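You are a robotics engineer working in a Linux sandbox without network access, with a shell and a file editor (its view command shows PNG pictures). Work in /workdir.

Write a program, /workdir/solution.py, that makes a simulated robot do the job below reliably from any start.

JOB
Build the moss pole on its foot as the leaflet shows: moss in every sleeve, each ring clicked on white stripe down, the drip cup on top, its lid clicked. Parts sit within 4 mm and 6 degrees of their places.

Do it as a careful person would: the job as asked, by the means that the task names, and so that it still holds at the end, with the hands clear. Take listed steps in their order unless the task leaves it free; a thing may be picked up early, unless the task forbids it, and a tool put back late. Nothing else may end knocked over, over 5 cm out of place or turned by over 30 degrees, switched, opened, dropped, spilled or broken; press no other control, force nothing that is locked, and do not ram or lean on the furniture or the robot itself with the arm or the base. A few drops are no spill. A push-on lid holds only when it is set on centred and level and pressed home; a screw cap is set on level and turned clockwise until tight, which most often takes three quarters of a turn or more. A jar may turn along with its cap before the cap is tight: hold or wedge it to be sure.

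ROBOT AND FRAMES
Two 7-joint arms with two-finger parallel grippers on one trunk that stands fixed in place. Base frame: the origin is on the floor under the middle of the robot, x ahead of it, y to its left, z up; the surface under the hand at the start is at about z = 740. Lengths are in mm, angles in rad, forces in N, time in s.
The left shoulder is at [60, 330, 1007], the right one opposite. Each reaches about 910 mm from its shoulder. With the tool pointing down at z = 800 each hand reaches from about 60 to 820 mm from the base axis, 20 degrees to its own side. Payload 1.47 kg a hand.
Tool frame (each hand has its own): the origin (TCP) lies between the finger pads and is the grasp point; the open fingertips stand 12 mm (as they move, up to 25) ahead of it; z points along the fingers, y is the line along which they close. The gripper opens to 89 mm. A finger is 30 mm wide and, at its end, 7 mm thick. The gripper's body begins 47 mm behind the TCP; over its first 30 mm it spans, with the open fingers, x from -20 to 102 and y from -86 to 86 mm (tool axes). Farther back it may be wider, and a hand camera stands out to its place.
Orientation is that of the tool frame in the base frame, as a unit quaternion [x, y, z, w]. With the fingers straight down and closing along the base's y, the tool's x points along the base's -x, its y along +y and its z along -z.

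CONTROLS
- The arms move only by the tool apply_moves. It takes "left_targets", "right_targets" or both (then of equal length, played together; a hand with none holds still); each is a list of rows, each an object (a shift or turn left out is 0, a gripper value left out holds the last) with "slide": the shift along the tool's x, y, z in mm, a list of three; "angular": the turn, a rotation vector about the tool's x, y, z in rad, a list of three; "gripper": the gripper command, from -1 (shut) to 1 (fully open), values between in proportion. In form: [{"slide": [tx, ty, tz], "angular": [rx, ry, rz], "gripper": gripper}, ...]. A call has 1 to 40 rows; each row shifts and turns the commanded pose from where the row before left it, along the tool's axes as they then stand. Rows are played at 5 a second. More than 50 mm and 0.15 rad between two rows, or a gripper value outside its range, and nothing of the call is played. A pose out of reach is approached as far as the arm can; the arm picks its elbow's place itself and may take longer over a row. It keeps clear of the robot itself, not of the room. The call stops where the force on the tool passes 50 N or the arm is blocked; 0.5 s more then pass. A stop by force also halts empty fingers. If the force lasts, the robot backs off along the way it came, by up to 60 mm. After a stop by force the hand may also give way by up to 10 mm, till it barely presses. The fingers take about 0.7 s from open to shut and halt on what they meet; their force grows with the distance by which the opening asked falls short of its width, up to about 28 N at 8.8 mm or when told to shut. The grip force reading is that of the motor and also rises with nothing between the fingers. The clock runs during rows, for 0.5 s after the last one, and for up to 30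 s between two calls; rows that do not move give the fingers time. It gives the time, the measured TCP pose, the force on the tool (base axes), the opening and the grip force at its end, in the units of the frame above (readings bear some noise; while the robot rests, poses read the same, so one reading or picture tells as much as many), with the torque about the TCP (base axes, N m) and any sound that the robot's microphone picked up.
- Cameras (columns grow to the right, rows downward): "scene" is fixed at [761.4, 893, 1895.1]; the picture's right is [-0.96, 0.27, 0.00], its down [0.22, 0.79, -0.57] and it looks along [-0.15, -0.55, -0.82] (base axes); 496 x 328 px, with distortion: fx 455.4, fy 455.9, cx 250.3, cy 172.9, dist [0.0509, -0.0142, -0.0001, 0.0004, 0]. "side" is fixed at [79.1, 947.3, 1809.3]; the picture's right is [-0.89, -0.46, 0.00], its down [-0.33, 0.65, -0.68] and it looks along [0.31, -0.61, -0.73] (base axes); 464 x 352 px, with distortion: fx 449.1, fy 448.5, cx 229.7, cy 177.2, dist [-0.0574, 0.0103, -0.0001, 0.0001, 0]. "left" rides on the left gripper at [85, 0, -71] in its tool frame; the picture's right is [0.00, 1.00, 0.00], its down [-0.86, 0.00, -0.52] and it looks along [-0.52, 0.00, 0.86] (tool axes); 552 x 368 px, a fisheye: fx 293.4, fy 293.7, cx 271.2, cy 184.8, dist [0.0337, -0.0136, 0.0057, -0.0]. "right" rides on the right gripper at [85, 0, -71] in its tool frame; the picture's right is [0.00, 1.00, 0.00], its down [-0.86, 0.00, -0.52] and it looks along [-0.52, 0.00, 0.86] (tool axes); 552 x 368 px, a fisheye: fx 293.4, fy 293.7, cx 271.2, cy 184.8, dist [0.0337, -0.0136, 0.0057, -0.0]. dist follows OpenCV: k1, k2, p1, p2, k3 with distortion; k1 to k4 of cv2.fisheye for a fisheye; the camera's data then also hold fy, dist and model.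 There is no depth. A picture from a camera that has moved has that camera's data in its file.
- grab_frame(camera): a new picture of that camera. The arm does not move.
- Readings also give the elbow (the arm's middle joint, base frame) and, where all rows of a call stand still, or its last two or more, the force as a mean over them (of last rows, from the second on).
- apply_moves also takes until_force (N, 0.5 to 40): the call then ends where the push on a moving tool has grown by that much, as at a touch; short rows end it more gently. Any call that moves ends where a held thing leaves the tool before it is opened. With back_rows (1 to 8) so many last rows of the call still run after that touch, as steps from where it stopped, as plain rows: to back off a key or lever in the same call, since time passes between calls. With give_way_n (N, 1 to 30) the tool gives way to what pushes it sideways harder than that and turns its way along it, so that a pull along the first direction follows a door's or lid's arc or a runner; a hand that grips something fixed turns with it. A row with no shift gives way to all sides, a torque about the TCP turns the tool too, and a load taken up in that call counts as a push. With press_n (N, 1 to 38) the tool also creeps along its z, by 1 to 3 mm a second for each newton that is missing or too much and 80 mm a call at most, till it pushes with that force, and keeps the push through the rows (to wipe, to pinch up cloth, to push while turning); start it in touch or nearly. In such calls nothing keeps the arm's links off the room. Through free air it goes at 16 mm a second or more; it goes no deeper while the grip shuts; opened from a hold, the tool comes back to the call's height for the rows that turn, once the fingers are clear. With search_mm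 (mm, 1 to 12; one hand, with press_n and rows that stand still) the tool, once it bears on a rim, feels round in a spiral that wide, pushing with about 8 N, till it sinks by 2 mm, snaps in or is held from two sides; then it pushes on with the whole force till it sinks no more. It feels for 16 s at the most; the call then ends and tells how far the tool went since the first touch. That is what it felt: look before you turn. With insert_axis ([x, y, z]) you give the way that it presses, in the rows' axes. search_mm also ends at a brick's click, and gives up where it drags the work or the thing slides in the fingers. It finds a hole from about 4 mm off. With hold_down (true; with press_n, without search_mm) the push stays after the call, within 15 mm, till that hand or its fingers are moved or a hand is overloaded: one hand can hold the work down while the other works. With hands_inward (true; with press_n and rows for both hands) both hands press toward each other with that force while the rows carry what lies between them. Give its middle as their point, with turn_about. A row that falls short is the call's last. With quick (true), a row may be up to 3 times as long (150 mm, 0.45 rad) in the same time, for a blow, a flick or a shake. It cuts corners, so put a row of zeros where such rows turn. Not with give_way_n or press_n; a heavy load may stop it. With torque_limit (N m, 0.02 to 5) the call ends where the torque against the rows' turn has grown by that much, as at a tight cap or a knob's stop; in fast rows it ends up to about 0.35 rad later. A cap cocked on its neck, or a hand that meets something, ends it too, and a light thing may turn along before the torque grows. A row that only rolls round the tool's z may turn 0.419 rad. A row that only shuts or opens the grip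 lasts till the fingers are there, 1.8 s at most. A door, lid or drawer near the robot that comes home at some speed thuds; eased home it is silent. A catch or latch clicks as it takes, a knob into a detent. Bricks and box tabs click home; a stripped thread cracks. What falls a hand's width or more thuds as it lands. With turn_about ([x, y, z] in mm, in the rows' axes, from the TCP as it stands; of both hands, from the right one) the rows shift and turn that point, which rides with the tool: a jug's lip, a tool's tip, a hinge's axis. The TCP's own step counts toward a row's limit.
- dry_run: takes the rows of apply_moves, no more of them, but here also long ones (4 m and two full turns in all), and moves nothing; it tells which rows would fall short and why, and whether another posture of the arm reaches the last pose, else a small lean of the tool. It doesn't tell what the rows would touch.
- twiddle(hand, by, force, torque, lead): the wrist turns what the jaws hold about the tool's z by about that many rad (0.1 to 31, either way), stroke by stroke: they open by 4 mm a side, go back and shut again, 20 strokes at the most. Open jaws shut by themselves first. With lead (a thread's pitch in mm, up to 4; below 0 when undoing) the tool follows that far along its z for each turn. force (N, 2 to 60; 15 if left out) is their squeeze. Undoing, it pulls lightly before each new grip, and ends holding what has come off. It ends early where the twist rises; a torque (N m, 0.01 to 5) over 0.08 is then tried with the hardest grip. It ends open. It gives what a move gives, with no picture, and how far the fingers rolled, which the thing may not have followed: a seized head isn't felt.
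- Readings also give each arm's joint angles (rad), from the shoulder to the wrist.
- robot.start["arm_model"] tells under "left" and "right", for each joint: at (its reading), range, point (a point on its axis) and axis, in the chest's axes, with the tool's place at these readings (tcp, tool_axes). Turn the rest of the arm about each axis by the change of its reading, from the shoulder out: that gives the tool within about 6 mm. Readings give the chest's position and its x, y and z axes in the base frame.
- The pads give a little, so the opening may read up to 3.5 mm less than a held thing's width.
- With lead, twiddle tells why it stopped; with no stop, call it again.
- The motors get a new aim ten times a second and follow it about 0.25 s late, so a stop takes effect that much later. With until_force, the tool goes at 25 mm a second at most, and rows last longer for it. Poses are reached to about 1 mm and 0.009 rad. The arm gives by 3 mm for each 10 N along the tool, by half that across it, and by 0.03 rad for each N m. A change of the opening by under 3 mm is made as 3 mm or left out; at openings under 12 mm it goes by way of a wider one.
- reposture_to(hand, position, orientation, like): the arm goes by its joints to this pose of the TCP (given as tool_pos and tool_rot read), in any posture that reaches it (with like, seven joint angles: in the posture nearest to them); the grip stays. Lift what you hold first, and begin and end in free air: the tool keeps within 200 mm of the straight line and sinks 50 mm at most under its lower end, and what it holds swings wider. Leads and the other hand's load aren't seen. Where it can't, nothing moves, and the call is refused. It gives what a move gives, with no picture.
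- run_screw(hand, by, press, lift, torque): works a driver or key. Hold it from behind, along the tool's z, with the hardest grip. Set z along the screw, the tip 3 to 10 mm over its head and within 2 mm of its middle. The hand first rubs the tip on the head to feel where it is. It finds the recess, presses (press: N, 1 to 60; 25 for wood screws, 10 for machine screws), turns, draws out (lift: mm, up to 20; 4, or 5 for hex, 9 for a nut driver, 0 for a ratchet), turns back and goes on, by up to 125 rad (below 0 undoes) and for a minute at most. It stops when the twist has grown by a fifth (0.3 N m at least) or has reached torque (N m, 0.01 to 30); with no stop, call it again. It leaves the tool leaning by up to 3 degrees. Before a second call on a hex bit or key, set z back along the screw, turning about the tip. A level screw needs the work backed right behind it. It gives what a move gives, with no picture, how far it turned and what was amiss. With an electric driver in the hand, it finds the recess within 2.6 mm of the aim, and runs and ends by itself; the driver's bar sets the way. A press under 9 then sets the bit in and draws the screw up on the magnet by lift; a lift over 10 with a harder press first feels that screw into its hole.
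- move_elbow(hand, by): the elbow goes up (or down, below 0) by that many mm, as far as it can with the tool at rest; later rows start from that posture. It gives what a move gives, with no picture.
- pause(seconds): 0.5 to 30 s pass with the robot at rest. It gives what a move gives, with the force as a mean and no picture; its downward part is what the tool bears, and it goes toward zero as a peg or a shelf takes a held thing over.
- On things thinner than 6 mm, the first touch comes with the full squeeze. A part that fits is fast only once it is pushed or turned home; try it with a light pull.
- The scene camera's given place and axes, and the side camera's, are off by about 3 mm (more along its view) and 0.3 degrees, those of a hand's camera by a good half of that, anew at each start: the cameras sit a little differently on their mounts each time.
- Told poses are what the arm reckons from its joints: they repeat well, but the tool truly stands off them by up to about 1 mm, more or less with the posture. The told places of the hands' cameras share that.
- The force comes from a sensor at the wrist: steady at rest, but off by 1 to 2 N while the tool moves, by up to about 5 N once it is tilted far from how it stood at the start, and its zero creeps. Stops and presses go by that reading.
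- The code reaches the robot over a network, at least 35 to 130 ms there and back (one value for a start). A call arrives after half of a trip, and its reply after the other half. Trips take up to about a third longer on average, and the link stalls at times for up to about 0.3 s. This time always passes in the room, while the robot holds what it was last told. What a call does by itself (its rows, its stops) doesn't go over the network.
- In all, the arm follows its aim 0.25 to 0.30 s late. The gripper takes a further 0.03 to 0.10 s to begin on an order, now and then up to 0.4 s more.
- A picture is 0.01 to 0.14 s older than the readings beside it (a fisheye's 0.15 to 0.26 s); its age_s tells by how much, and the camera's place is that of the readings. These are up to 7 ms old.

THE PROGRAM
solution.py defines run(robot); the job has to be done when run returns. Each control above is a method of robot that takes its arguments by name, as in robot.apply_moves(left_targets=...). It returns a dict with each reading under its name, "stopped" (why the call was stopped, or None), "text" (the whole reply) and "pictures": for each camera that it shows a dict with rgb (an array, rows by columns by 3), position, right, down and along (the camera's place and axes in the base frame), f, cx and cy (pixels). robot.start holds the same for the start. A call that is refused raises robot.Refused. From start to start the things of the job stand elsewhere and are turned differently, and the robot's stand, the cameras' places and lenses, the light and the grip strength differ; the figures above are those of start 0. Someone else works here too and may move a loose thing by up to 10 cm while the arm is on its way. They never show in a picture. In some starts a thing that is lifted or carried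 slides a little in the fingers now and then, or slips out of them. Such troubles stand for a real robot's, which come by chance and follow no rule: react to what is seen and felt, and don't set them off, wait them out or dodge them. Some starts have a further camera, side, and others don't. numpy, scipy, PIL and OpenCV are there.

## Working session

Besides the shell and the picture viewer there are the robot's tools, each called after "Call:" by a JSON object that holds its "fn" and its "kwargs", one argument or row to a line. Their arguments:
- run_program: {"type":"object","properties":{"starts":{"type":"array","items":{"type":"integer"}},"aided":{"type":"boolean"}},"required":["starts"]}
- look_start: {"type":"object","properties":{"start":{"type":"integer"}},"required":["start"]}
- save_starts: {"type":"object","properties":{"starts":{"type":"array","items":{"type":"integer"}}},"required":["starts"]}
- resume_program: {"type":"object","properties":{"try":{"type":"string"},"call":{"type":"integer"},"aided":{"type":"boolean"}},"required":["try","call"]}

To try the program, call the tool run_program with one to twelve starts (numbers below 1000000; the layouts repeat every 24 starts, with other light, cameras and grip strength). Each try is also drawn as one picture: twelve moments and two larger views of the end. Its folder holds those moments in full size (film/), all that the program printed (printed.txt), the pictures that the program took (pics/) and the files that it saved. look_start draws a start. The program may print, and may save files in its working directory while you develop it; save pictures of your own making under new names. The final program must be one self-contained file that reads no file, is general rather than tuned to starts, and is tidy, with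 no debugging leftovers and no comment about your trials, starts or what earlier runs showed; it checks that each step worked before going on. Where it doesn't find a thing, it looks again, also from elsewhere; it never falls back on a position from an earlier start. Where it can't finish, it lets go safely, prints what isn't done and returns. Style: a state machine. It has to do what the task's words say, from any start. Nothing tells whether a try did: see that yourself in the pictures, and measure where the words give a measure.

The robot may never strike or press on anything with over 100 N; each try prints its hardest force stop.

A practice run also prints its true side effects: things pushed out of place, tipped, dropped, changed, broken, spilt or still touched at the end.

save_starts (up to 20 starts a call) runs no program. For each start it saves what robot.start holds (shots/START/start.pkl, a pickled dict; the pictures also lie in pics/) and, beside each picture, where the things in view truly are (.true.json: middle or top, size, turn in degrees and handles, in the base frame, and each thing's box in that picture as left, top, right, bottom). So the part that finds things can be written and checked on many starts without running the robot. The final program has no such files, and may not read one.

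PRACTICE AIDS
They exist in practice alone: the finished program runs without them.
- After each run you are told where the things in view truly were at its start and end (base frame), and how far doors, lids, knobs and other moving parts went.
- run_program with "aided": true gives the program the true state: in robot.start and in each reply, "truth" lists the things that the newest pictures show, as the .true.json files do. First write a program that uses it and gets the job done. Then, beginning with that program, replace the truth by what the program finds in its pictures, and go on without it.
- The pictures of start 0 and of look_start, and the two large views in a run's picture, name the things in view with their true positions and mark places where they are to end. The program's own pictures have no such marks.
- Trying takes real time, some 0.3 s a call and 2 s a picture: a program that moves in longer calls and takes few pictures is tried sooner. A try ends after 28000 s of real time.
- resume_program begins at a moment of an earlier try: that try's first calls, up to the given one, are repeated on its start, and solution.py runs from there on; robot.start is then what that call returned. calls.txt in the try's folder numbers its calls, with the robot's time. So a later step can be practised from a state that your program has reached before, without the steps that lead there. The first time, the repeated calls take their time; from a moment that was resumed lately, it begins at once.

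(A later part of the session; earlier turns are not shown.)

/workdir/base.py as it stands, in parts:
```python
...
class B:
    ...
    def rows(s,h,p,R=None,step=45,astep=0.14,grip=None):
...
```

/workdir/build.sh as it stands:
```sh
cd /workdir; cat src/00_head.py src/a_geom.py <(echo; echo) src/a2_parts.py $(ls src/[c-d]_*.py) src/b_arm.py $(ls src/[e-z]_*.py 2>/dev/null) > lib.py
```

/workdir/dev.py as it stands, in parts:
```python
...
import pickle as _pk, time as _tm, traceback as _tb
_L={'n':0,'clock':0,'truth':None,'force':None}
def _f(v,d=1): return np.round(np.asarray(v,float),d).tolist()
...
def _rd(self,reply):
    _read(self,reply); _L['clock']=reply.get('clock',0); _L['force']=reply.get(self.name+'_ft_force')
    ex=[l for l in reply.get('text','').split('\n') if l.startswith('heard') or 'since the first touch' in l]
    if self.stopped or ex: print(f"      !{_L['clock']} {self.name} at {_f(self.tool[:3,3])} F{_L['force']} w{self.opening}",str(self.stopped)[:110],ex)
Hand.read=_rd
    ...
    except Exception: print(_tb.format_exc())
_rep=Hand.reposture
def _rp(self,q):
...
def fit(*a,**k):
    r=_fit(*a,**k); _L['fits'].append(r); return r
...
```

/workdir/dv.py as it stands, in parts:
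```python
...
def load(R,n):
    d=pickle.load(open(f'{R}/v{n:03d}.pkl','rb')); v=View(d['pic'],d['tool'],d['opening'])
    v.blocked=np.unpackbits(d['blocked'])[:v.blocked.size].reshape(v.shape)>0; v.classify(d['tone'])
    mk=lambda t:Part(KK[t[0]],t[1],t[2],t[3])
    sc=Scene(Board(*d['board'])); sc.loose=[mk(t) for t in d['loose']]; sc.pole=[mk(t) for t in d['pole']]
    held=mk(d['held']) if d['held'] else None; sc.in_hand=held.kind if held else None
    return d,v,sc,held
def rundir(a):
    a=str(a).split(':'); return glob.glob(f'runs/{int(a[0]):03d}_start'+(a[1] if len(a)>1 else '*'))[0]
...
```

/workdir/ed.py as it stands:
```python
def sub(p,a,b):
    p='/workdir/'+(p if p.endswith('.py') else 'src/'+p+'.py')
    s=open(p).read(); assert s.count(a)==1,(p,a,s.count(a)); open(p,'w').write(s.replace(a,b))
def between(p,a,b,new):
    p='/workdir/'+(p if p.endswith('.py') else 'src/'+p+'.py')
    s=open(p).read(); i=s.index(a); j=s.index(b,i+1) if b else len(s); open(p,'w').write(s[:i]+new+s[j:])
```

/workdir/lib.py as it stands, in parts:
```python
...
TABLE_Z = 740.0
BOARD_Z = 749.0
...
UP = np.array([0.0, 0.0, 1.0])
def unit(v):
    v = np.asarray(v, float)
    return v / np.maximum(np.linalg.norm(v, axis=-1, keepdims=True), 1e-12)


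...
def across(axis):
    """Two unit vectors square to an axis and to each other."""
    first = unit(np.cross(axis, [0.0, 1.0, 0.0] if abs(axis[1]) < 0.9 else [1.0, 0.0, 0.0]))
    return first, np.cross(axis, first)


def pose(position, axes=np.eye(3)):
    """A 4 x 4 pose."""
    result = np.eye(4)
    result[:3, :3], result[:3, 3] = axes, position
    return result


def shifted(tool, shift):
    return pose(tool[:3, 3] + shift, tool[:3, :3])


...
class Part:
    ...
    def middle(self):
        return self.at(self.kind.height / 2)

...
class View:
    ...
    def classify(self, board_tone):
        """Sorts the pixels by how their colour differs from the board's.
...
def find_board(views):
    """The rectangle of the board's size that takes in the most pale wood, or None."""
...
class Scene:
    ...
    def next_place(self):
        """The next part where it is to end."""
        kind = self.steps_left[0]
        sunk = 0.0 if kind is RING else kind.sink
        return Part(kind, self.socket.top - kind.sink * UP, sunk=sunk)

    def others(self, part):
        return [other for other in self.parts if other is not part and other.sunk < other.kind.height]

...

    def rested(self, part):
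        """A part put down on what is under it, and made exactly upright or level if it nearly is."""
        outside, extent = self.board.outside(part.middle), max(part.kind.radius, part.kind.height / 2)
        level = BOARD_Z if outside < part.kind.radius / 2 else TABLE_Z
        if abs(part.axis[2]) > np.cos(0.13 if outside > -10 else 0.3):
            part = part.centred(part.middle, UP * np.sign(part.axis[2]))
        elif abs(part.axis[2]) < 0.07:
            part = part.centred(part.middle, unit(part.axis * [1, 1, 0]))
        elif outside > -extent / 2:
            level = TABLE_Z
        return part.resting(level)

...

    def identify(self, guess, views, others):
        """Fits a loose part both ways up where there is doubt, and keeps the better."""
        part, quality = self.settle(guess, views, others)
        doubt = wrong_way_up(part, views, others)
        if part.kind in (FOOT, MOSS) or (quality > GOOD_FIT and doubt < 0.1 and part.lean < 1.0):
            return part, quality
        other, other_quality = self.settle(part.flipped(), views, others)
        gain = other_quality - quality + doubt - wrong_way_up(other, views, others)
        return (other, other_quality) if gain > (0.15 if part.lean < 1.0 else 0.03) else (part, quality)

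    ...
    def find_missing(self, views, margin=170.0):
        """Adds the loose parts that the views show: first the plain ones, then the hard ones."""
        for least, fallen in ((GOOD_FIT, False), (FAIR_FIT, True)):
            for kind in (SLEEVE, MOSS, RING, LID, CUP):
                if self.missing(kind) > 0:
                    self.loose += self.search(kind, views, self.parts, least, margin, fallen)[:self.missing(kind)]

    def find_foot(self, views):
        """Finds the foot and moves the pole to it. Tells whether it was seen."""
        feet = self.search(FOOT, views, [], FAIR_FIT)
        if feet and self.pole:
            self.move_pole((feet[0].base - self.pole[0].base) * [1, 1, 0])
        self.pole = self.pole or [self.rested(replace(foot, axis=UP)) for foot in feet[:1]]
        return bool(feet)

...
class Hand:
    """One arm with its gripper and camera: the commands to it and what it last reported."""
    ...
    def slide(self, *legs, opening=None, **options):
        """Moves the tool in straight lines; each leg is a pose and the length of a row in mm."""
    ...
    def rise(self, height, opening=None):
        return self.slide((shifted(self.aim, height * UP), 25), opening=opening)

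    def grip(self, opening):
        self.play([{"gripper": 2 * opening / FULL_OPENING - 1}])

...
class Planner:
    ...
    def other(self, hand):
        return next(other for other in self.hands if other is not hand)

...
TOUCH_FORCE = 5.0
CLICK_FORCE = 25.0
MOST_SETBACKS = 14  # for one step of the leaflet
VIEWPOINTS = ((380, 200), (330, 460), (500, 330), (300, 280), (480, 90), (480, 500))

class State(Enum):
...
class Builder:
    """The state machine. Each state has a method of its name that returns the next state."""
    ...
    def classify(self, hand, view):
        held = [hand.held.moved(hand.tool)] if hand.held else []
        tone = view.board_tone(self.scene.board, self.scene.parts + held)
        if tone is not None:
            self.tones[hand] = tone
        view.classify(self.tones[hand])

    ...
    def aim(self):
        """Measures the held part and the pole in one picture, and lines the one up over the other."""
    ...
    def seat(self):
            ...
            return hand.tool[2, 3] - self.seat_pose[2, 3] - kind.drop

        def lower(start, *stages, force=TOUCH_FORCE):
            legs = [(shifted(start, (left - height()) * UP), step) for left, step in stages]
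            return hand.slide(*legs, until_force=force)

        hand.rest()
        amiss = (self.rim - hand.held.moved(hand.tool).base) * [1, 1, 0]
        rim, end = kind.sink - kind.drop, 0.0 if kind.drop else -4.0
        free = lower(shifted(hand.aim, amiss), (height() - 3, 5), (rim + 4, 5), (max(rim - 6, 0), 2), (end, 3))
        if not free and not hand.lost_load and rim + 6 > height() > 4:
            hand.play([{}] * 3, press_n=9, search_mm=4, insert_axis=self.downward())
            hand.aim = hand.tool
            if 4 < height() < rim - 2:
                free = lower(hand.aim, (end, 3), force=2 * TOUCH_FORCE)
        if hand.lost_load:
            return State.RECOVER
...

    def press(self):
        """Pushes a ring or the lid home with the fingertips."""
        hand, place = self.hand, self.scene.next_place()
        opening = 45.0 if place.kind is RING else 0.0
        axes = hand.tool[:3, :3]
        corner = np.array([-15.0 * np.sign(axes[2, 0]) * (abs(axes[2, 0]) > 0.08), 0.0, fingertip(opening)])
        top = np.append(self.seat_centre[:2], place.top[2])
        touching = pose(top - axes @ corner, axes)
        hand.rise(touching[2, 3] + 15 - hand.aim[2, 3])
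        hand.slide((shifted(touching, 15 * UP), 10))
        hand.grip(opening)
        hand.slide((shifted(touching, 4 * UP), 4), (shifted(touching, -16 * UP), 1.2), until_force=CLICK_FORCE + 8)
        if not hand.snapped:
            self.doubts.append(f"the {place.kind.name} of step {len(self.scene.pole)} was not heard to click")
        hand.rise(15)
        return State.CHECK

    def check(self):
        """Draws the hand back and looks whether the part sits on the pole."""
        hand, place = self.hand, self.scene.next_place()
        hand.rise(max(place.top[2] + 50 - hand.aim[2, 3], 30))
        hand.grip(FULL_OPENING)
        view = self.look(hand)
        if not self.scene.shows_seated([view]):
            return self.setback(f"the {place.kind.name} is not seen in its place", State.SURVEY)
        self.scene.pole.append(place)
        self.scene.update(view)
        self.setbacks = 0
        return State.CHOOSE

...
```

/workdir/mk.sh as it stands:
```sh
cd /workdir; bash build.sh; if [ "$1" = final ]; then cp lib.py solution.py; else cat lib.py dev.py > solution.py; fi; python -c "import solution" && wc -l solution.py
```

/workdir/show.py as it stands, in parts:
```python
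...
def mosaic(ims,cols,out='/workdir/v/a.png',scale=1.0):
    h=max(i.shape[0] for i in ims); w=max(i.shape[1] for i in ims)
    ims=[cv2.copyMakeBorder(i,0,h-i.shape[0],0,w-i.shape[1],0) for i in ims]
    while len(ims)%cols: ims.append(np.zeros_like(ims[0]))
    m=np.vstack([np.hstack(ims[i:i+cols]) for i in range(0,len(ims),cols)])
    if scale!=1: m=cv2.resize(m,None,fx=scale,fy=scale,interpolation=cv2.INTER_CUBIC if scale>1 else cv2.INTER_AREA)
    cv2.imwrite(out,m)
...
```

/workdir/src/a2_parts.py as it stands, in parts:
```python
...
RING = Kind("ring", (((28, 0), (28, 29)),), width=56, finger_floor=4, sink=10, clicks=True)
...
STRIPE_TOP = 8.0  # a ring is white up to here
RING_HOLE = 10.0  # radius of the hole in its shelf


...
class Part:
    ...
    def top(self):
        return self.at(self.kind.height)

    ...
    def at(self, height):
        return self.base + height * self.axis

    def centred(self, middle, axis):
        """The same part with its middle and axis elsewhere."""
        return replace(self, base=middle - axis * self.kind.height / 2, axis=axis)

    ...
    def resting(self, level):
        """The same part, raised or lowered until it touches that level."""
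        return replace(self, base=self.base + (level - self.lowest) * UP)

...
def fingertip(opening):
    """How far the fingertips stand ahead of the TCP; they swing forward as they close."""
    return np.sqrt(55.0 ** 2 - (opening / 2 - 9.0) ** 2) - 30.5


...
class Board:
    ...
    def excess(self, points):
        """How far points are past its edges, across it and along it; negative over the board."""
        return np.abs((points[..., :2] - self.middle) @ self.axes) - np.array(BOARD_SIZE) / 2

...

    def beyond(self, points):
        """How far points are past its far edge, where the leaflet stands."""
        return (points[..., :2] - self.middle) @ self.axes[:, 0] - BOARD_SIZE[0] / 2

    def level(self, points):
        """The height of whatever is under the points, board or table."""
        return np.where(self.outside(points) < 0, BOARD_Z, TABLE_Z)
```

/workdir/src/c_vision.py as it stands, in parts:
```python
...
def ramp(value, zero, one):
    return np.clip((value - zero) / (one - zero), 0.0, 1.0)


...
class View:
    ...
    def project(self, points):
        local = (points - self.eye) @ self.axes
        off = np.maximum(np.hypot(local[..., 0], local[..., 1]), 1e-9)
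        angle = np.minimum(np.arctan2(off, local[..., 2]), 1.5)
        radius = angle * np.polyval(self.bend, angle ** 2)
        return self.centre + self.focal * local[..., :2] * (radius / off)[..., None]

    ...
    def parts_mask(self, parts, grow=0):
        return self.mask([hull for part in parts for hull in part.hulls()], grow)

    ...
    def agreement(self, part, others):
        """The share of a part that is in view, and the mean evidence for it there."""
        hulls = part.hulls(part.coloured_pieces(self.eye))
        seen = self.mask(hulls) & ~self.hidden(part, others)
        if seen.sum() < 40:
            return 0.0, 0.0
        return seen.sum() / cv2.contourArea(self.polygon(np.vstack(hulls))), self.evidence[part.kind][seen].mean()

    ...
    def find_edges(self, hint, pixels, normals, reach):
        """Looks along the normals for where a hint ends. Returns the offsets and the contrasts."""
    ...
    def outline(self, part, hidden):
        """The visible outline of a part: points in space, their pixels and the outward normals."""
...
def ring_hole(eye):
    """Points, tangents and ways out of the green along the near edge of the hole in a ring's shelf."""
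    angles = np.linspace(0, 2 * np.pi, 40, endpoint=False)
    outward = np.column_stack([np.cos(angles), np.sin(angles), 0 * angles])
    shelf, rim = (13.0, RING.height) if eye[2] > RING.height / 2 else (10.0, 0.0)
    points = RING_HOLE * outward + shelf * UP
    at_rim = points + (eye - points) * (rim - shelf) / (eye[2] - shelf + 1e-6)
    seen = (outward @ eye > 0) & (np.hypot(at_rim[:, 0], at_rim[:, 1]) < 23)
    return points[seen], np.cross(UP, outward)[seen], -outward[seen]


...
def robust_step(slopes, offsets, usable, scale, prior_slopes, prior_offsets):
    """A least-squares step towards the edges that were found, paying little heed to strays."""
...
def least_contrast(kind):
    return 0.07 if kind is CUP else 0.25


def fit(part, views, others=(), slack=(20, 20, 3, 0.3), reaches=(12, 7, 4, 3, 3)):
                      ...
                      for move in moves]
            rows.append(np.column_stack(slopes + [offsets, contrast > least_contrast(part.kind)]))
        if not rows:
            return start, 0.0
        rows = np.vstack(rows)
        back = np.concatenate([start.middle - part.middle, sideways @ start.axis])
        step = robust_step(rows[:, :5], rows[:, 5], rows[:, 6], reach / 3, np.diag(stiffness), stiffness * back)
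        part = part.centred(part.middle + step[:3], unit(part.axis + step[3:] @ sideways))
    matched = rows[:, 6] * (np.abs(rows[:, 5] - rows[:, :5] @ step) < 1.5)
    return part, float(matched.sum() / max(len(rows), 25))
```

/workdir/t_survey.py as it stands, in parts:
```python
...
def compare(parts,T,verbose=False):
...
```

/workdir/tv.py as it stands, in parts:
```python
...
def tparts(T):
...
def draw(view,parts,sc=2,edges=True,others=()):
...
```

```bash
cd /workdir && python - <<'E'
from ed import *
between('d_scene','    def rested(self','    def identify','''    def rests(self, part):
        """Poses near this one in which it can rest: standing, lying or leaning over the board's edge."""
        board, radius, half = self.board, part.kind.radius, part.kind.height / 2
        outside, way_up = board.outside(part.middle), np.sign(part.axis[2])
        if abs(part.axis[2]) < 0.16 and abs(outside) > half / 3:
            return [part.centred(part.middle, unit(part.axis * [1, 1, 0])).resting(board.level(part.middle))]
        if abs(part.axis[2]) < np.cos(0.45):
            return [part.resting(TABLE_Z if outside > -half / 2 else BOARD_Z)]
        standing, poses = part.centred(part.middle, way_up * UP), []
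        if -4 < outside < radius + 6:
            lean = np.arctan2(BOARD_Z - TABLE_Z, outside + radius - 0.3 * half - 1)
            axis = np.cos(lean) * UP + np.sin(lean) * board.outward(part.middle)
            poses.append(part.centred(part.middle, way_up * axis).resting(TABLE_Z))
        if not 5 < outside < radius - 4:
            poses.append(standing.resting(BOARD_Z if outside < radius / 2 else TABLE_Z))
        return poses

    def rested(self, part):
        return max(self.rests(part), key=lambda rest: rest.axis @ part.axis)

    def settle(self, guess, views, others):
        """Fits a loose part; it rests on the board or table unless the pictures speak against it."""
        upright = guess.lean < 0.1 and self.board.outside(guess.middle) < -20
        free, free_quality = fit(guess, views, others, slack=(20, 20, 4, 0.04 if upright else 0.25))
        rested, quality = max((fit(rest, views, others, slack=(10, 10, 2, 0.02), reaches=(5, 3, 3))
                               for rest in self.rests(free)), key=lambda result: result[1])
        return (self.rested(rested), quality) if quality > free_quality - 0.2 else (free, free_quality)

''')
sub('a2_parts','''    def beyond(self''','''    def outward(self, point):
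        """The way out over the edge that is nearest to a point."""
        axis = self.axes[:, np.argmax(self.excess(point))]
        return np.append(axis * np.sign((point[:2] - self.middle) @ axis), 0.0)

    def beyond(self''')
sub('g_build',"0.0 if kind.drop else -4.0","0.0 if kind.drop else -9.0")
between('g_build','    def press(self)','    def check(self)','''    def press(self):
        """Pushes a ring home on its shelf, or the lid on its knob, with the shut fingers."""
        hand, place = self.hand, self.scene.next_place()
        height = place.at(RING_SHELF[1])[2] if place.kind is RING else place.top[2]
        axes = hand.tool[:3, :3]
        touching = pose(np.append(self.seat_centre[:2], height + 3) - fingertip(0) * axes[:, 2], axes)
        above = shifted(touching, (place.top[2] + 12 - height) * UP)
        hand.rise(above[2, 3] - hand.aim[2, 3])
        hand.grip(0)
        hand.slide((above, 10), (shifted(touching, 4 * UP), 3), (shifted(touching, -26 * UP), 1.5),
                   until_force=PRESS_FORCE)
        hand.slide((above, 10))
        if not hand.snapped:
            self.doubts.append(f"the {place.kind.name} of step {len(self.scene.pole)} was not heard to click")
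        return State.CHECK

''')
sub('g_build',"CLICK_FORCE = 25.0\n","CLICK_FORCE = 25.0\nPRESS_FORCE = 30.0\n")
sub('a2_parts',"RING_HOLE = 10.0  # radius of the hole in its shelf\n","RING_SHELF = (10.0, 13.0)  # the heights of the lower and upper face of its shelf\nRING_HOLE = 10.0  # the radius of the hole in that\n")
sub('c_vision',"(13.0, RING.height) if eye[2] > RING.height / 2 else (10.0, 0.0)","(RING_SHELF[1], RING.height) if eye[2] > RING.height / 2 else (RING_SHELF[0], 0.0)")
sub('dev.py',"_L={'n':0,","""_print=print
def print(*a):
    with open('log.txt','a') as f: _print(*a,file=f)
    if not str(a[0]).startswith(' ') and '->' not in str(a[0]): _print(*a)
_L={'n':0,""")
sub('dev.py',"""str(self.stopped)[:110],ex)""","""str(self.stopped).split(':')[-1].split(';')[0][:60],ex)""")
sub('dev.py',"""_rep=Hand.reposture""","""_sl=Hand.slide
def _sli(self,*legs,**k):
    r=_sl(self,*legs,**k)
    if r and k.get('until_force',0)>20: print(f"      push end {_f(self.tool[:3,3])} F{_L['force']}")
    return r
Hand.slide=_sli
_rep=Hand.reposture""")
E
bash mk.sh; export OMP_NUM_THREADS=1; (python t_survey.py $(seq 0 11) > /tmp/a.txt 2>&1 & python t_survey.py $(seq 12 23) > /tmp/b.txt 2>&1; wait); cat /tmp/a.txt /tmp/b.txt | grep -E "TILT|MISS|FALSE|axis|Err"
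```

```text
1711 solution.py
0 4.6s worst 1.8 (moss axis [ 0.04  1.   -0.  ])
1 4.2s worst 5.3 TILT ring[321. -35. 763.] 0 vs 25
4 6.9s worst 5.2 (moss axis [-0.06  1.    0.  ])
9 4.7s worst 2.8 (moss axis [0.01 1.   0.  ])
12 4.8s worst 4.1 TILT ring[ 246. -383.  761.] 15 vs 25
14 6.5s worst 3.2 (sleeve axis [-0.01  1.   -0.  ])
19 5.6s worst 2.5 (sleeve axis [-0.01  1.    0.  ]); (moss axis [ 0.15  0.99 -0.  ])
```

```bash
cd /workdir && python - <<'E'
from ed import *
sub('d_scene',"outside + radius - 0.3 * half - 1)","max(outside, 3) + radius - 0.3 * half - 1)")
sub('c_vision',"(np.abs(rows[:, 5] - rows[:, :5] @ step) < 1.5)","ramp(np.abs(rows[:, 5] - rows[:, :5] @ step), 2.4, 0.6)")
E
bash mk.sh; export OMP_NUM_THREADS=1; (python t_survey.py $(seq 0 11) > /tmp/a.txt 2>&1 & python t_survey.py $(seq 12 23) > /tmp/b.txt 2>&1; wait); cat /tmp/a.txt /tmp/b.txt | grep -E "TILT|MISS|FALSE|axis|Err"
```

```text
1711 solution.py
0 4.3s worst 1.8 (moss axis [ 0.04  1.   -0.  ])
1 5.1s worst 5.3 TILT ring[321. -35. 763.] 0 vs 19
4 6.7s worst 5.2 (moss axis [-0.06  1.    0.  ])
9 4.4s worst 2.8 (moss axis [0.01 1.   0.  ])
14 6.0s worst 3.2 (sleeve axis [-0.01  1.   -0.  ])
19 5.3s worst 2.5 (sleeve axis [-0.01  1.    0.  ]); (moss axis [ 0.15  0.99 -0.  ])
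```

Call:
{"fn": "run_program", "kwargs": {
  "starts": [14,0,3],
  "aided": true
}}

```text
start 14: the program ran to its end; ended at 441 s after 267 calls; force stops 0; side effects: none; picture: runs/011_start14/film.png
truly, at the start (base frame, mm): cast pole foot middle [323.0, -69.0, 763.0], turned 32.0 degrees; black mesh sleeve middle [377.0, 424.0, 764.0], turned -179.0 degrees; pressed moss core middle [279.0, 315.0, 788.0], turned -44.0 degrees; black mesh sleeve middle [224.0, 235.0, 791.0], turned -157.0 degrees; pressed moss core middle [508.0, 152.0, 788.0], turned 38.0 degrees; black mesh sleeve middle [323.0, 193.0, 791.0], turned -120.0 degrees; pressed moss core middle [226.0, 121.0, 788.0], turned -84.0 degrees; white drip cup middle [308.0, -463.0, 774.0], turned -179.0 degrees; green joining ring middle [249.0, -208.0, 763.0], turned 140.0 degrees; green joining ring middle [493.0, -233.0, 763.0], turned 179.0 degrees; green joining ring middle [213.0, -386.0, 762.0], turned -50.0 degrees; blue drip lid middle [398.0, -373.0, 762.0], turned -68.0 degrees; moss pole kit board middle [380.0, -60.0, 744.0], turned -90.0 degrees; moss pole leaflet middle [689.0, -263.0, 873.0], turned -87.0 degrees
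truly, at the end (base frame, mm): cast pole foot middle [323.0, -69.0, 763.0], turned 32.0 degrees; black mesh sleeve middle [324.0, -69.0, 979.0], turned 88.0 degrees; pressed moss core middle [324.0, -70.0, 979.0], turned -63.0 degrees; black mesh sleeve middle [324.0, -69.0, 891.0], turned 159.0 degrees; pressed moss core middle [325.0, -69.0, 891.0], turned -25.0 degrees; black mesh sleeve middle [323.0, -69.0, 803.0], turned -179.0 degrees; pressed moss core middle [323.0, -68.0, 803.0], turned -93.0 degrees; white drip cup middle [324.0, -69.0, 1050.0], turned -60.0 degrees; green joining ring middle [323.0, -69.0, 851.0], turned 171.0 degrees; green joining ring middle [324.0, -69.0, 939.0], turned -179.0 degrees; green joining ring middle [324.0, -69.0, 1027.0], turned 11.0 degrees; blue drip lid middle [324.0, -69.0, 1082.0], turned -22.0 degrees
The moss pole is built.

start 0: the program ran to its end; ended at 441 s after 275 calls; force stops 0; side effects: none; picture: runs/011_start0/film.png
truly, at the start (base frame, mm): cast pole foot middle [454.0, 46.0, 763.0], turned -83.0 degrees; black mesh sleeve middle [576.0, 272.0, 791.0], turned -104.0 degrees; pressed moss core middle [486.0, 163.0, 788.0], turned 149.0 degrees; black mesh sleeve middle [601.0, 65.0, 791.0], turned -141.0 degrees; pressed moss core middle [522.0, 510.0, 760.0], turned 177.0 degrees; black mesh sleeve middle [535.0, 381.0, 791.0], turned -143.0 degrees; pressed moss core middle [661.0, 293.0, 788.0], turned 165.0 degrees; white drip cup middle [677.0, -11.0, 774.0], turned 5.0 degrees; green joining ring middle [591.0, -35.0, 763.0], turned 168.0 degrees; green joining ring middle [412.0, -212.0, 763.0], turned 144.0 degrees; green joining ring middle [415.0,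 -310.0, 763.0], turned 26.0 degrees; blue drip lid middle [627.0, -214.0, 762.0], turned 29.0 degrees; moss pole kit board middle [530.0, 42.0, 744.0], turned -90.0 degrees
truly, at the end (base frame, mm): cast pole foot middle [454.0, 46.0, 763.0], turned -83.0 degrees; black mesh sleeve middle [455.0, 46.0, 891.0], turned -133.0 degrees; pressed moss core middle [454.0, 47.0, 803.0], turned 150.0 degrees; black mesh sleeve middle [454.0, 46.0, 803.0], turned -142.0 degrees; pressed moss core middle [454.0, 46.0, 979.0], turned 146.0 degrees; black mesh sleeve middle [455.0, 47.0, 979.0], turned 155.0 degrees; pressed moss core middle [454.0, 46.0, 891.0], turned 27.0 degrees; white drip cup middle [455.0, 46.0, 1050.0], turned 21.0 degrees; green joining ring middle [454.0, 46.0, 851.0], turned 167.0 degrees; green joining ring middle [455.0, 46.0, 939.0], turned 175.0 degrees; green joining ring middle [455.0, 47.0, 1027.0], turned 71.0 degrees; blue drip lid middle [455.0, 46.0, 1082.0], turned 89.0 degrees
The moss pole is built.

start 3: the program ran to its end; ended at 521 s after 348 calls; force stops 0; side effects: none; picture: runs/011_start3/film.png
truly, at the start (base frame, mm): cast pole foot middle [345.0, -124.0, 763.0], turned -92.0 degrees; black mesh sleeve middle [578.0, 56.0, 791.0], turned -76.0 degrees; pressed moss core middle [296.0, 12.0, 788.0], turned 70.0 degrees; black mesh sleeve middle [546.0, -205.0, 791.0], turned -74.0 degrees; pressed moss core middle [310.0, 78.0, 788.0], turned -15.0 degrees; black mesh sleeve middle [397.0, 178.0, 791.0], turned -122.0 degrees; pressed moss core middle [410.0, 56.0, 788.0], turned 82.0 degrees; white drip cup middle [255.0, -447.0, 770.0], turned -167.0 degrees; green joining ring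 middle [284.0, -326.0, 763.0], turned -1.0 degrees; green joining ring middle [401.0, -381.0, 763.0], turned 70.0 degrees; green joining ring middle [374.0, -541.0, 763.0], turned 82.0 degrees; blue drip lid middle [499.0, -466.0, 762.0], turned -84.0 degrees; moss pole kit board middle [430.0, -160.0, 744.0], turned -90.0 degrees; moss pole leaflet middle [775.0, -309.0, 873.0], turned -101.0 degrees
truly, at the end (base frame, mm): cast pole foot middle [345.0, -124.0, 763.0], turned -92.0 degrees; black mesh sleeve middle [346.0, -123.0, 803.0], turned -92.0 degrees; pressed moss core middle [346.0, -124.0, 891.0], turned 57.0 degrees; black mesh sleeve middle [346.0, -124.0, 891.0], turned -94.0 degrees; pressed moss core middle [347.0, -124.0, 979.0], turned -21.0 degrees; black mesh sleeve middle [346.0, -123.0, 979.0], turned -153.0 degrees; pressed moss core middle [347.0, -123.0, 803.0], turned -16.0 degrees; white drip cup middle [347.0, -123.0, 1050.0], turned 147.0 degrees; green joining ring middle [346.0, -123.0, 851.0], turned -17.0 degrees; green joining ring middle [346.0, -124.0, 939.0], turned 100.0 degrees; green joining ring middle [346.0, -123.0, 1027.0], turned 126.0 degrees; blue drip lid middle [347.0, -123.0, 1082.0], turned -23.0 degrees
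Step 4: the sleeve is not between the fingers.
Step 4: the sleeve is not where it was seen.
Step 10: the cup cannot go on the pole as it is held.
The moss pole is built.
```

```bash
cd /workdir; cat > lg.sh <<'E'
# brief log: only the noteworthy lines
for f in "$@"; do echo "== $f"; grep -vE "approach->GRASP|carry->AIM|grasp->CARRY|check->CHOOSE|aim->SEAT|seat->CHECK|relay=False|the force on the tool changed|refused|reposture .* False|survey->CHOOSE cpu.* v4" runs/$f/log.txt | cut -c1-190; done
E
bash lg.sh 011_start14 011_start0 011_start3
```

```text
== 011_start14
  23.4 v4 survey->CHOOSE cpu8.4 board[376.0, -60.0] sleeve[321.7, 192.5, 791.5]/0 sleeve[223.3, 234.6, 791.5]/0 moss[505.9, 152.0, 788.5]/0 moss[278.3, 314.9, 788.5]/0 moss[223.9, 118.3, 788
      !233.3 right at [325.8, -65.9, 945.3] F[-2.3, -2.7, 24.3] w55.7 None ['heard: snap']
      push end [325.8, -65.9, 945.3] F[-2.3, -2.7, 24.3]
 245.2 v28 choose->APPROACH cpu1.2 left sleeve[376.0, 424.1, 764.0]/90 relay=True cost15.9 z[0.01, -0.5, -0.87] q[0.6, -0.3, -1.1, 2.5, 0.2, 1.1, 1.0]
 256.2 v30 grasp->SET_DOWN cpu0.1 sleeve[376.8, 422.3, 762.3]/90 q0.76 held[-36.3, 0.0, 35.8] tilt49.6 w47.1
 271.0 v32 set_down->CHOOSE cpu0.4 
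      !366.7 left at [324.6, -63.0, 1040.3] F[-1.3, 1.0, 23.6] w55.9 None ['heard: snap']
      push end [324.6, -63.0, 1040.3] F[-1.3, 1.0, 23.6]
 437.5 v52 choose->FINISH cpu0.0 
The moss pole is built.
 440.7 v52 finish->None cpu0.0 
== 011_start0
  23.7 v4 survey->CHOOSE cpu6.5 board[528.0, 44.0] sleeve[575.0, 271.6, 791.5]/0 sleeve[535.6, 380.1, 791.5]/0 sleeve[600.1, 65.9, 791.5]/0 moss[659.4, 292.5, 788.5]/0 moss[485.7, 163.1, 788
      !115.4 right at [455.8, 46.5, 856.5] F[-4.7, -5.7, 22.6] w55.6 None ['heard: snap']
      push end [455.8, 46.5, 856.5] F[-4.7, -5.7, 22.6]
 246.2 v32 choose->APPROACH cpu0.4 left moss[521.7, 508.6, 760.4]/90 relay=True cost14.4 z[-0.02, -0.5, -0.87] q[0.2, 0.7, -1.0, 1.7, 0.9, 1.6, 0.5]
 257.0 v34 grasp->SET_DOWN cpu0.1 moss[521.4, 504.5, 759.5]/90 q0.86 held[-34.4, 0.0, 34.8] tilt49.7 w39.7
 273.2 v36 set_down->CHOOSE cpu0.8 
      !334.6 right at [458.1, 46.8, 1036.4] F[-1.5, -1.0, 25.2] w55.2 None ['heard: snap']
      push end [458.1, 46.8, 1036.4] F[-1.5, -1.0, 25.2]
 340.1 v44 choose->SURVEY cpu0.0 
 370.9 v48 survey->CHOOSE cpu0.5 board[528.0, 44.0] lid[626.5, -213.6, 762.5]/0 cup[676.6, -10.8, 774.0]/0 foot[454.0, 46.6, 763.0]/0 sleeve[454.0, 46.6, 803.5]/0 moss[454.0, 46.6, 803.5]/0 
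      !432.4 right at [455.2, 48.3, 1105.7] F[-0.5, -0.9, 24.8] w17.6 None ['heard: snap']
      push end [455.2, 48.3, 1105.7] F[-0.5, -0.9, 24.8]
 437.6 v56 choose->FINISH cpu0.0 
The moss pole is built.
 441.3 v56 finish->None cpu0.2 
== 011_start3
      reposture left True [500.0, 330.0, 1130.0] [2.11, -0.41, -1.71, 1.37, -0.42, 1.96, 3.12] [0.05, 0.07, -0.12, -0.0, 0.06, -0.02, -0.06]
  74.8 v8 survey->CHOOSE cpu34.5 board[432.0, -160.0] sleeve[576.8, 53.2, 791.5]/0 sleeve[395.3, 176.1, 791.5]/0 moss[408.3, 53.7, 788.5]/0 ring[378.4, -538.4, 763.5]/0 cup[257.9, -444.7, 77
      !187.0 left at [347.3, -125.8, 858.5] F[-3.7, 7.7, 22.8] w56.1 None ['heard: snap']
      push end [347.3, -125.8, 858.5] F[-3.7, 7.7, 22.8]
Step 4: the sleeve is not between the fingers.
 205.9 v22 grasp->APPROACH cpu0.1 sleeve[542.8, -203.9, 790.6]/0 q0.01
Step 4: the sleeve is not where it was seen.
 207.0 v23 approach->CHOOSE cpu0.2 sleeve[543.4, -205.6, 791.5]/0
      !300.9 right at [347.1, -118.6, 945.3] F[-2.7, -1.4, 23.8] w55.2 None ['heard: snap']
      push end [347.1, -118.6, 945.3] F[-2.7, -1.4, 23.8]
      !396.5 right at [346.8, -119.7, 1033.3] F[-1.5, -1.4, 23.6] w55.2 None ['heard: snap']
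      push end [346.8, -119.7, 1033.3] F[-1.5, -1.4, 23.6]
Step 10: the cup cannot go on the pole as it is held.
 422.0 v49 carry->SET_DOWN cpu2.1 
 451.0 v51 set_down->CHOOSE cpu1.1 
      !508.6 right at [351.4, -120.5, 1105.2] F[0.1, -0.8, 24.7] w17.6 None ['heard: snap']
      push end [351.4, -120.5, 1105.2] F[0.1, -0.8, 24.7]
 514.2 v59 choose->FINISH cpu0.0 
The moss pole is built.
 521.0 v59 finish->None cpu0.0 
```

```bash
cd /workdir && grep -E "heard|Step" runs/011_start14/log.txt runs/011_start0/log.txt | cut -c1-200;  sed -n 1,4p runs/011_start3/log.txt; grep -A8 -B6 "Step 10" runs/011_start3/log.txt | cut -c1-250; grep -B3 "choose->SURVEY" runs/011_start0/log.txt | cut -c1-200; grep -E "aim->" runs/011_start*/log.txt | sed -E 's/.*(v[0-9]+).*(tilt[-0-9.]+) (w[0-9.]+) (qh[0-9.]+) (n[0-9]+).*(qs[0-9.]+).*/\1 \2 \3 \4 \5 \6/' | column -c 200
```

```text
runs/011_start14/log.txt:      !125.4 left at [324.4, -69.4, 858.8] F[-0.6, -0.2, -0.4] w55.9  the force on the tool changed by as much as was asked ['heard: snap']
runs/011_start14/log.txt:      !233.3 right at [325.8, -65.9, 945.3] F[-2.3, -2.7, 24.3] w55.7 None ['heard: snap']
runs/011_start14/log.txt:      !366.7 left at [324.6, -63.0, 1040.3] F[-1.3, 1.0, 23.6] w55.9 None ['heard: snap']
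runs/011_start14/log.txt:      !432.1 right at [324.5, -67.5, 1105.9] F[0.0, -0.8, 3.1] w17.7  the force on the tool changed by as much as was asked ['heard: snap']
runs/011_start0/log.txt:      !115.4 right at [455.8, 46.5, 856.5] F[-4.7, -5.7, 22.6] w55.6 None ['heard: snap']
runs/011_start0/log.txt:      !208.6 left at [454.6, 43.3, 946.7] F[0.1, 0.3, 0.1] w55.2  the force on the tool changed by as much as was asked ['heard: snap']
runs/011_start0/log.txt:      !334.6 right at [458.1, 46.8, 1036.4] F[-1.5, -1.0, 25.2] w55.2 None ['heard: snap']
runs/011_start0/log.txt:      !432.4 right at [455.2, 48.3, 1105.7] F[-0.5, -0.9, 24.8] w17.6 None ['heard: snap']
      reposture left True [500.0, 330.0, 1130.0] [2.11, -0.41, -1.71, 1.37, -0.42, 1.96, 3.12] [0.05, 0.07, -0.12, -0.0, 0.06, -0.02, -0.06]
  74.8 v8 survey->CHOOSE cpu34.5 board[432.0, -160.0] sleeve[576.8, 53.2, 791.5]/0 sleeve[395.3, 176.1, 791.5]/0 moss[408.3, 53.7, 788.5]/0 ring[378.4, -538.4, 763.5]/0 cup[257.9, -444.7, 770.1]/14 sleeve[543.0, -206.5, 791.5]/0 moss[308.0, 75.9, 788.5]/0 moss[295.9, 11.6, 788.5]/0 ring[404.4, -378.3, 763.5]/0 ring[285.5, -324.4, 763.5]/0 lid[501.7, -462.5, 762.5]/0 foot[342.4, -125.4, 763.0]/0
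 101.6 v8 choose->APPROACH cpu3.8 left sleeve[576.8, 53.2, 791.5]/0 relay=False cost8.4 z[0.0, 0.0, -1.0] q[-0.1, 0.6, 0.7, 1.6, -0.4, 1.1, -1.9]
 106.6 v9 approach->GRASP cpu0.1 sleeve[577.0, 54.0, 791.5]/0
      refused it found no way there; nothing moved
      reposture right False [451.0, -174.0, 1243.0] [0.8, -0.65, -0.57, 2.12, 0.58, 1.04, -0.86] [0.14, 0.22, -0.47, 0.19, 1.49, -1.5, 0.54]
      refused it found no way there; nothing moved
      reposture right False [564.0, -264.0, 1323.0] [0.71, -0.52, -0.6, 2.0, 0.87, 0.66, -0.37] [0.24, 0.09, -0.44, 0.31, 1.2, -1.13, 0.04]
      refused it found no way there; nothing moved
      reposture right False [455.0, -278.0, 1193.0] [0.49, -0.96, -0.49, 2.6, 0.9, 0.54, -0.54] [0.45, 0.53, -0.55, -0.29, 1.17, -1.01, 0.21]
Step 10: the cup cannot go on the pole as it is held.
 422.0 v49 carry->SET_DOWN cpu2.1 
      refused it found no way there; nothing moved
      reposture right False [520.0, -269.0, 910.0] [1.81, -0.25, -1.81, 2.19, 0.27, 0.91, -1.75] [-0.86, -0.17, 0.77, 0.13, 1.8, -1.38, 1.42]
      refused it found no way there; nothing moved
      reposture right False [591.0, -466.0, 1008.0] [1.16, -0.38, -1.23, 2.28, 1.62, -0.12, -0.68] [-0.22, -0.04, 0.19, 0.03, 0.45, -0.35, 0.36]
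      refused it found no way there; nothing moved
      reposture right False [631.0, -372.0, 1011.0] [1.38, -0.34, -1.42, 2.25, 1.17, 0.22, -1.04] [-0.43, -0.09, 0.39, 0.06, 0.9, -0.69, 0.71]
      refused it found no way there; nothing moved
      push end [458.1, 46.8, 1036.4] F[-1.5, -1.0, 25.2]
 336.7 v43 seat->CHECK cpu0.0  at[458.0, 46.7, 1035.9] snapped=True
 340.1 v44 check->CHOOSE cpu0.4 ring[455.3, 45.1, 1028.8]/0 q0.97
 340.1 v44 choose->SURVEY cpu0.0 bash: column: command not found
```

```bash
cd /workdir && cat > t_s3.py <<'E'
from t_survey import *
import lib
s=int(sys.argv[2]); R=rundir(sys.argv[1]+':'+sys.argv[2])
st=pickle.load(open(f'shots/{s}/start.pkl','rb'))
class Rb: start=st
b=Builder(Rb); taken=list(b.first_views); T={}
for n in range(1,5):
    d,v,sc,held=load(R,n); taken.append(([h for h in b.hands if h.name==d['hand']][0],v))
    for t in d['truth']: T[(t['name'],tuple(t['centre']))]=t
T=list(T.values()); scene=b.scene; views=[v for _,v in taken]
for _ in range(2):
    for hand,view in taken: b.classify(hand,view)
    scene.board=find_board(views) or scene.board
scene.find_foot(views); scene.find_missing(views); print(compare(scene.parts,T))
P=tparts(T)
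for p in P:
    o=[x for x in P if x is not p]; r,q=scene.identify(p,views,o); r2,q2=scene.identify(p,views,[])
    print(p.kind.name,p.middle.round(),round(q,2),round(q2,2),[round(fit(r,[v],o,slack=(4,4,3,.02),reaches=(4,3,3))[1],2) for v in views])
mosaic([draw(v,scene.parts,sc=1,others=scene.parts) for v in views],3)
E
python t_s3.py 11 3
```

```text
worst 5.2 MISS moss[296.  12. 788.] t0
foot [ 345. -124.  763.] 0.7 0.69 [1.0, 1.0, 1.0, 1.0, 1.0, 0.98]
sleeve [578.  56. 792.] 0.91 0.91 [1.0, 0.99, 1.0, 0.99, 0.0, 0.0]
moss [296.  12. 788.] 0.68 0.54 [0.89, 0.75, 0.94, 0.85, 1.0, 0.99]
sleeve [ 546. -205.  792.] 0.68 0.68 [1.0, 1.0, 0.83, 1.0, 0.99, 0.81]
moss [310.  78. 788.] 0.77 0.64 [0.9, 0.77, 0.94, 0.99, 1.0, 1.0]
sleeve [397. 178. 792.] 0.94 0.91 [1.0, 0.0, 1.0, 1.0, 1.0, 1.0]
moss [410.  56. 788.] 0.85 0.85 [0.93, 0.93, 0.97, 0.97, 0.98, 0.99]
cup [ 255. -447.  770.] 0.77 0.77 [0.0, 0.0, 0.0, 0.97, 0.96, 0.0]
ring [ 284. -326.  764.] 0.57 0.57 [0.99, 0.87, 0.97, 0.66, 0.86, 0.0]
ring [ 401. -381.  764.] 0.61 0.61 [0.95, 0.93, 1.0, 0.98, 0.97, 0.09]
ring [ 374. -541.  764.] 0.8 0.8 [0.0, 0.81, 0.13, 0.96, 0.97, 0.0]
lid [ 499. -466.  762.] 0.7 0.7 [0.89, 1.0, 0.9, 0.97, 0.97, 0.97]
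```

View /workdir/v/a.png

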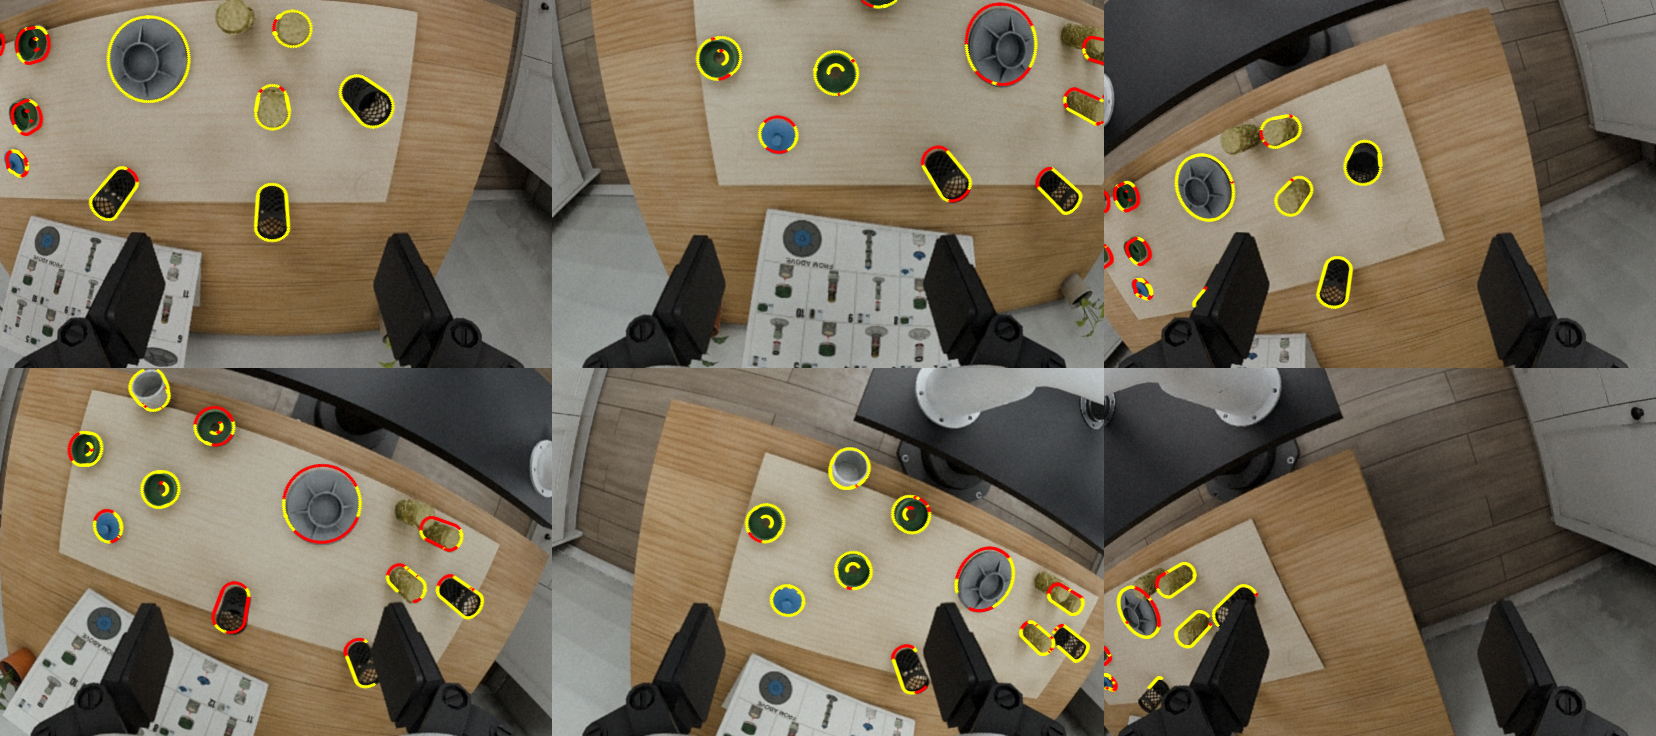

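```bash
cd /workdir && python - <<'E'
from ed import *
between('c_vision','def fit(part',None,'''def fit(part, views, others=(), slack=(20, 20, 3, 0.3), reaches=(12, 7, 4, 3, 3)):
    """Moves a part until its outline lies on the edges in the views.

    The slack tells how far off it may be: in x, y and z, and in the direction of its axis. Several
    views never quite agree, so each of them may shift by a few pixels too.
    Returns the part and the share of its visible outline that has an edge.
    """
    alike = [other for other in others if other.kind is part.kind]
    hidden = [view.hidden(part, others) | view.parts_mask(alike, grow=2) for view in views]
    start, shifts = part, np.zeros((len(views), 2))
    stiffness = 1 / np.append(np.array(slack)[[0, 1, 2, 3, 3]], np.full(shifts.size, 1.0 if len(views) > 1 else 0.01))
    for reach in reaches:
        sideways = np.array(across(part.axis))
        rows = []
        for index, (view, covered) in enumerate(zip(views, hidden)):
            points, pixels, normals = view.outline(part, covered)
            if len(points) < 8:
                continue
            offsets, contrast = view.find_edges(view.hints[part.kind], pixels + shifts[index], normals, reach)
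            moves = list(np.eye(3)) + [np.cross(np.cross(part.axis, side), points - part.middle)
                                       for side in sideways]
            slopes = [np.sum((view.project(points + 0.01 * move) - pixels) * normals, 1) / 0.01
                      for move in moves]
            slopes += [normals * (other == index) for other in range(len(views))]
            rows.append(np.column_stack(slopes + [offsets, contrast > least_contrast(part.kind)]))
        if not rows:
            return start, 0.0
        rows = np.vstack(rows)
        slopes, offsets, usable = rows[:, :-2], rows[:, -2], rows[:, -1]
        back = np.concatenate([start.middle - part.middle, sideways @ start.axis, -shifts.ravel()])
        step = robust_step(slopes, offsets, usable, reach / 3, np.diag(stiffness), stiffness * back)
        part = part.centred(part.middle + step[:3], unit(part.axis + step[3:5] @ sideways))
        shifts += step[5:].reshape(-1, 2)
    matched = usable * ramp(np.abs(offsets - slopes @ step), 2.4, 0.6)
    return part, float(matched.sum() / max(len(rows), 25))
''')
E
bash mk.sh; python t_s3.py 11 3 | cut -c1-50; export OMP_NUM_THREADS=1; (python t_survey.py $(seq 0 11) > /tmp/a.txt 2>&1 & python t_survey.py $(seq 12 23) > /tmp/b.txt 2>&1; wait); cat /tmp/a.txt /tmp/b.txt | tr '\n' '|'; python dv.py 11:0 om 44
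```

```text
1714 solution.py
worst 5.2 
foot [ 345. -124.  763.] 0.98 0.96 [1.0, 1.0, 1.0,
sleeve [578.  56. 792.] 0.98 0.98 [1.0, 0.99, 1.0,
moss [296.  12. 788.] 0.86 0.75 [0.89, 0.76, 0.94,
sleeve [ 546. -205.  792.] 0.98 0.98 [1.0, 1.0, 0.
moss [310.  78. 788.] 0.96 0.81 [0.85, 0.77, 0.94,
sleeve [397. 178. 792.] 0.99 0.96 [1.0, 0.0, 1.0, 
moss [410.  56. 788.] 0.96 0.96 [0.93, 0.93, 0.97,
cup [ 255. -447.  770.] 0.77 0.77 [0.0, 0.0, 0.0, 
ring [ 284. -326.  764.] 0.81 0.81 [0.99, 0.86, 0.
ring [ 401. -381.  764.] 0.93 0.93 [0.95, 0.92, 1.
ring [ 374. -541.  764.] 0.83 0.83 [0.0, 0.81, 0.1
lid [ 499. -466.  762.] 0.93 0.93 [0.89, 1.0, 0.9,
0 4.0s worst 1.8 (moss axis [ 0.05  1.   -0.  ])|1 3.3s worst 5.2 |2 3.2s worst 2.1 |3 3.4s worst 5.0 |4 3.6s worst 4.8 (moss axis [-0.04  1.    0.  ])|5 3.3s worst 3.2 |6 3.0s worst 4.5 |7 3.9s worst 2.8 |8 3.0s worst 2.2 |9 3.5s worst 2.7 (moss axis [ 0.01  1.   -0.  ])|10 3.4s worst 2.6 |11 3.6s worst 2.5 |12 3.5s worst 2.1 |13 3.6s worst 4.5 |14 4.9s worst 2.5 (sleeve axis [-0.01  1.   -0.  ])|15 3.0s worst 2.1 |16 2.9s worst 2.1 |17 2.9s worst 2.7 |18 2.9s worst 2.5 |19 4.6s worst 2.9 (sleeve axis [ 0.  1. -0.]); (moss axis [ 0.07  1.   -0.  ])|20 3.6s worst 1.9 |21 3.2s worst 3.9 |22 2.8s worst 3.1 |23 3.4s worst 2.1 |
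```

View /workdir/v/a.png

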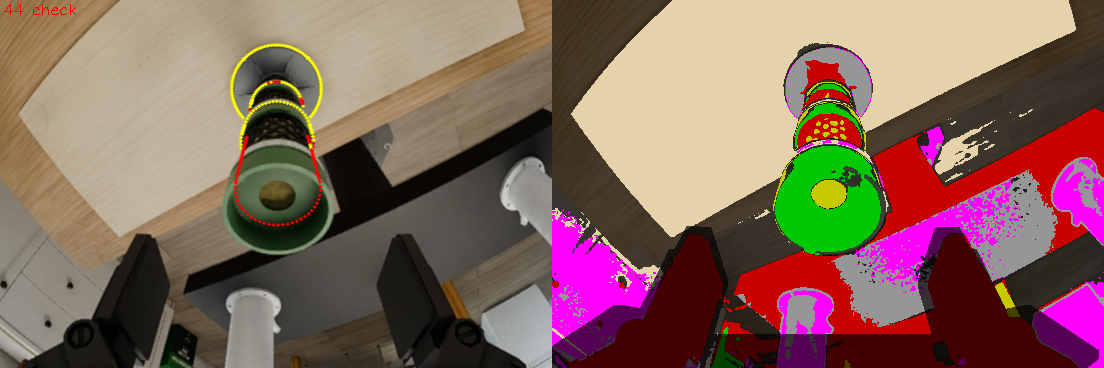

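```bash
cd /workdir && cat > t_x.py <<'E'
from dv import *
R=rundir('11:0')
for n in (41,42,43,44):
    d,v,sc,held=load(R,n); print(n,d['state'],[(p.kind.name,p.middle.round(),np.round(v.agreement(p,sc.others(p)),2),v.project(p.middle).round()) for p in sc.loose])
E
python t_x.py; python dv.py 11:0 om 41 43
```

```text
41 approach [('ring', array([ 415., -311.,  764.]), array([1.02, 0.84]), array([271., 151.])), ('cup', array([679., -21., 774.]), array([0.94, 0.07]), array([ 34., 302.])), ('lid', array([ 628., -217.,  762.]), array([1.03, 0.63]), array([ 31., 192.]))]
42 grasp [('lid', array([ 628., -217.,  762.]), array([0., 0.]), array([-39., 268.])), ('ring', array([ 415., -311.,  764.]), array([1.01, 0.87]), array([270., 262.]))]
43 aim [('lid', array([ 628., -217.,  762.]), array([0., 0.]), array([ 381., -145.]))]
44 check [('lid', array([ 628., -217.,  762.]), array([0., 0.]), array([ 385., -101.]))]
```

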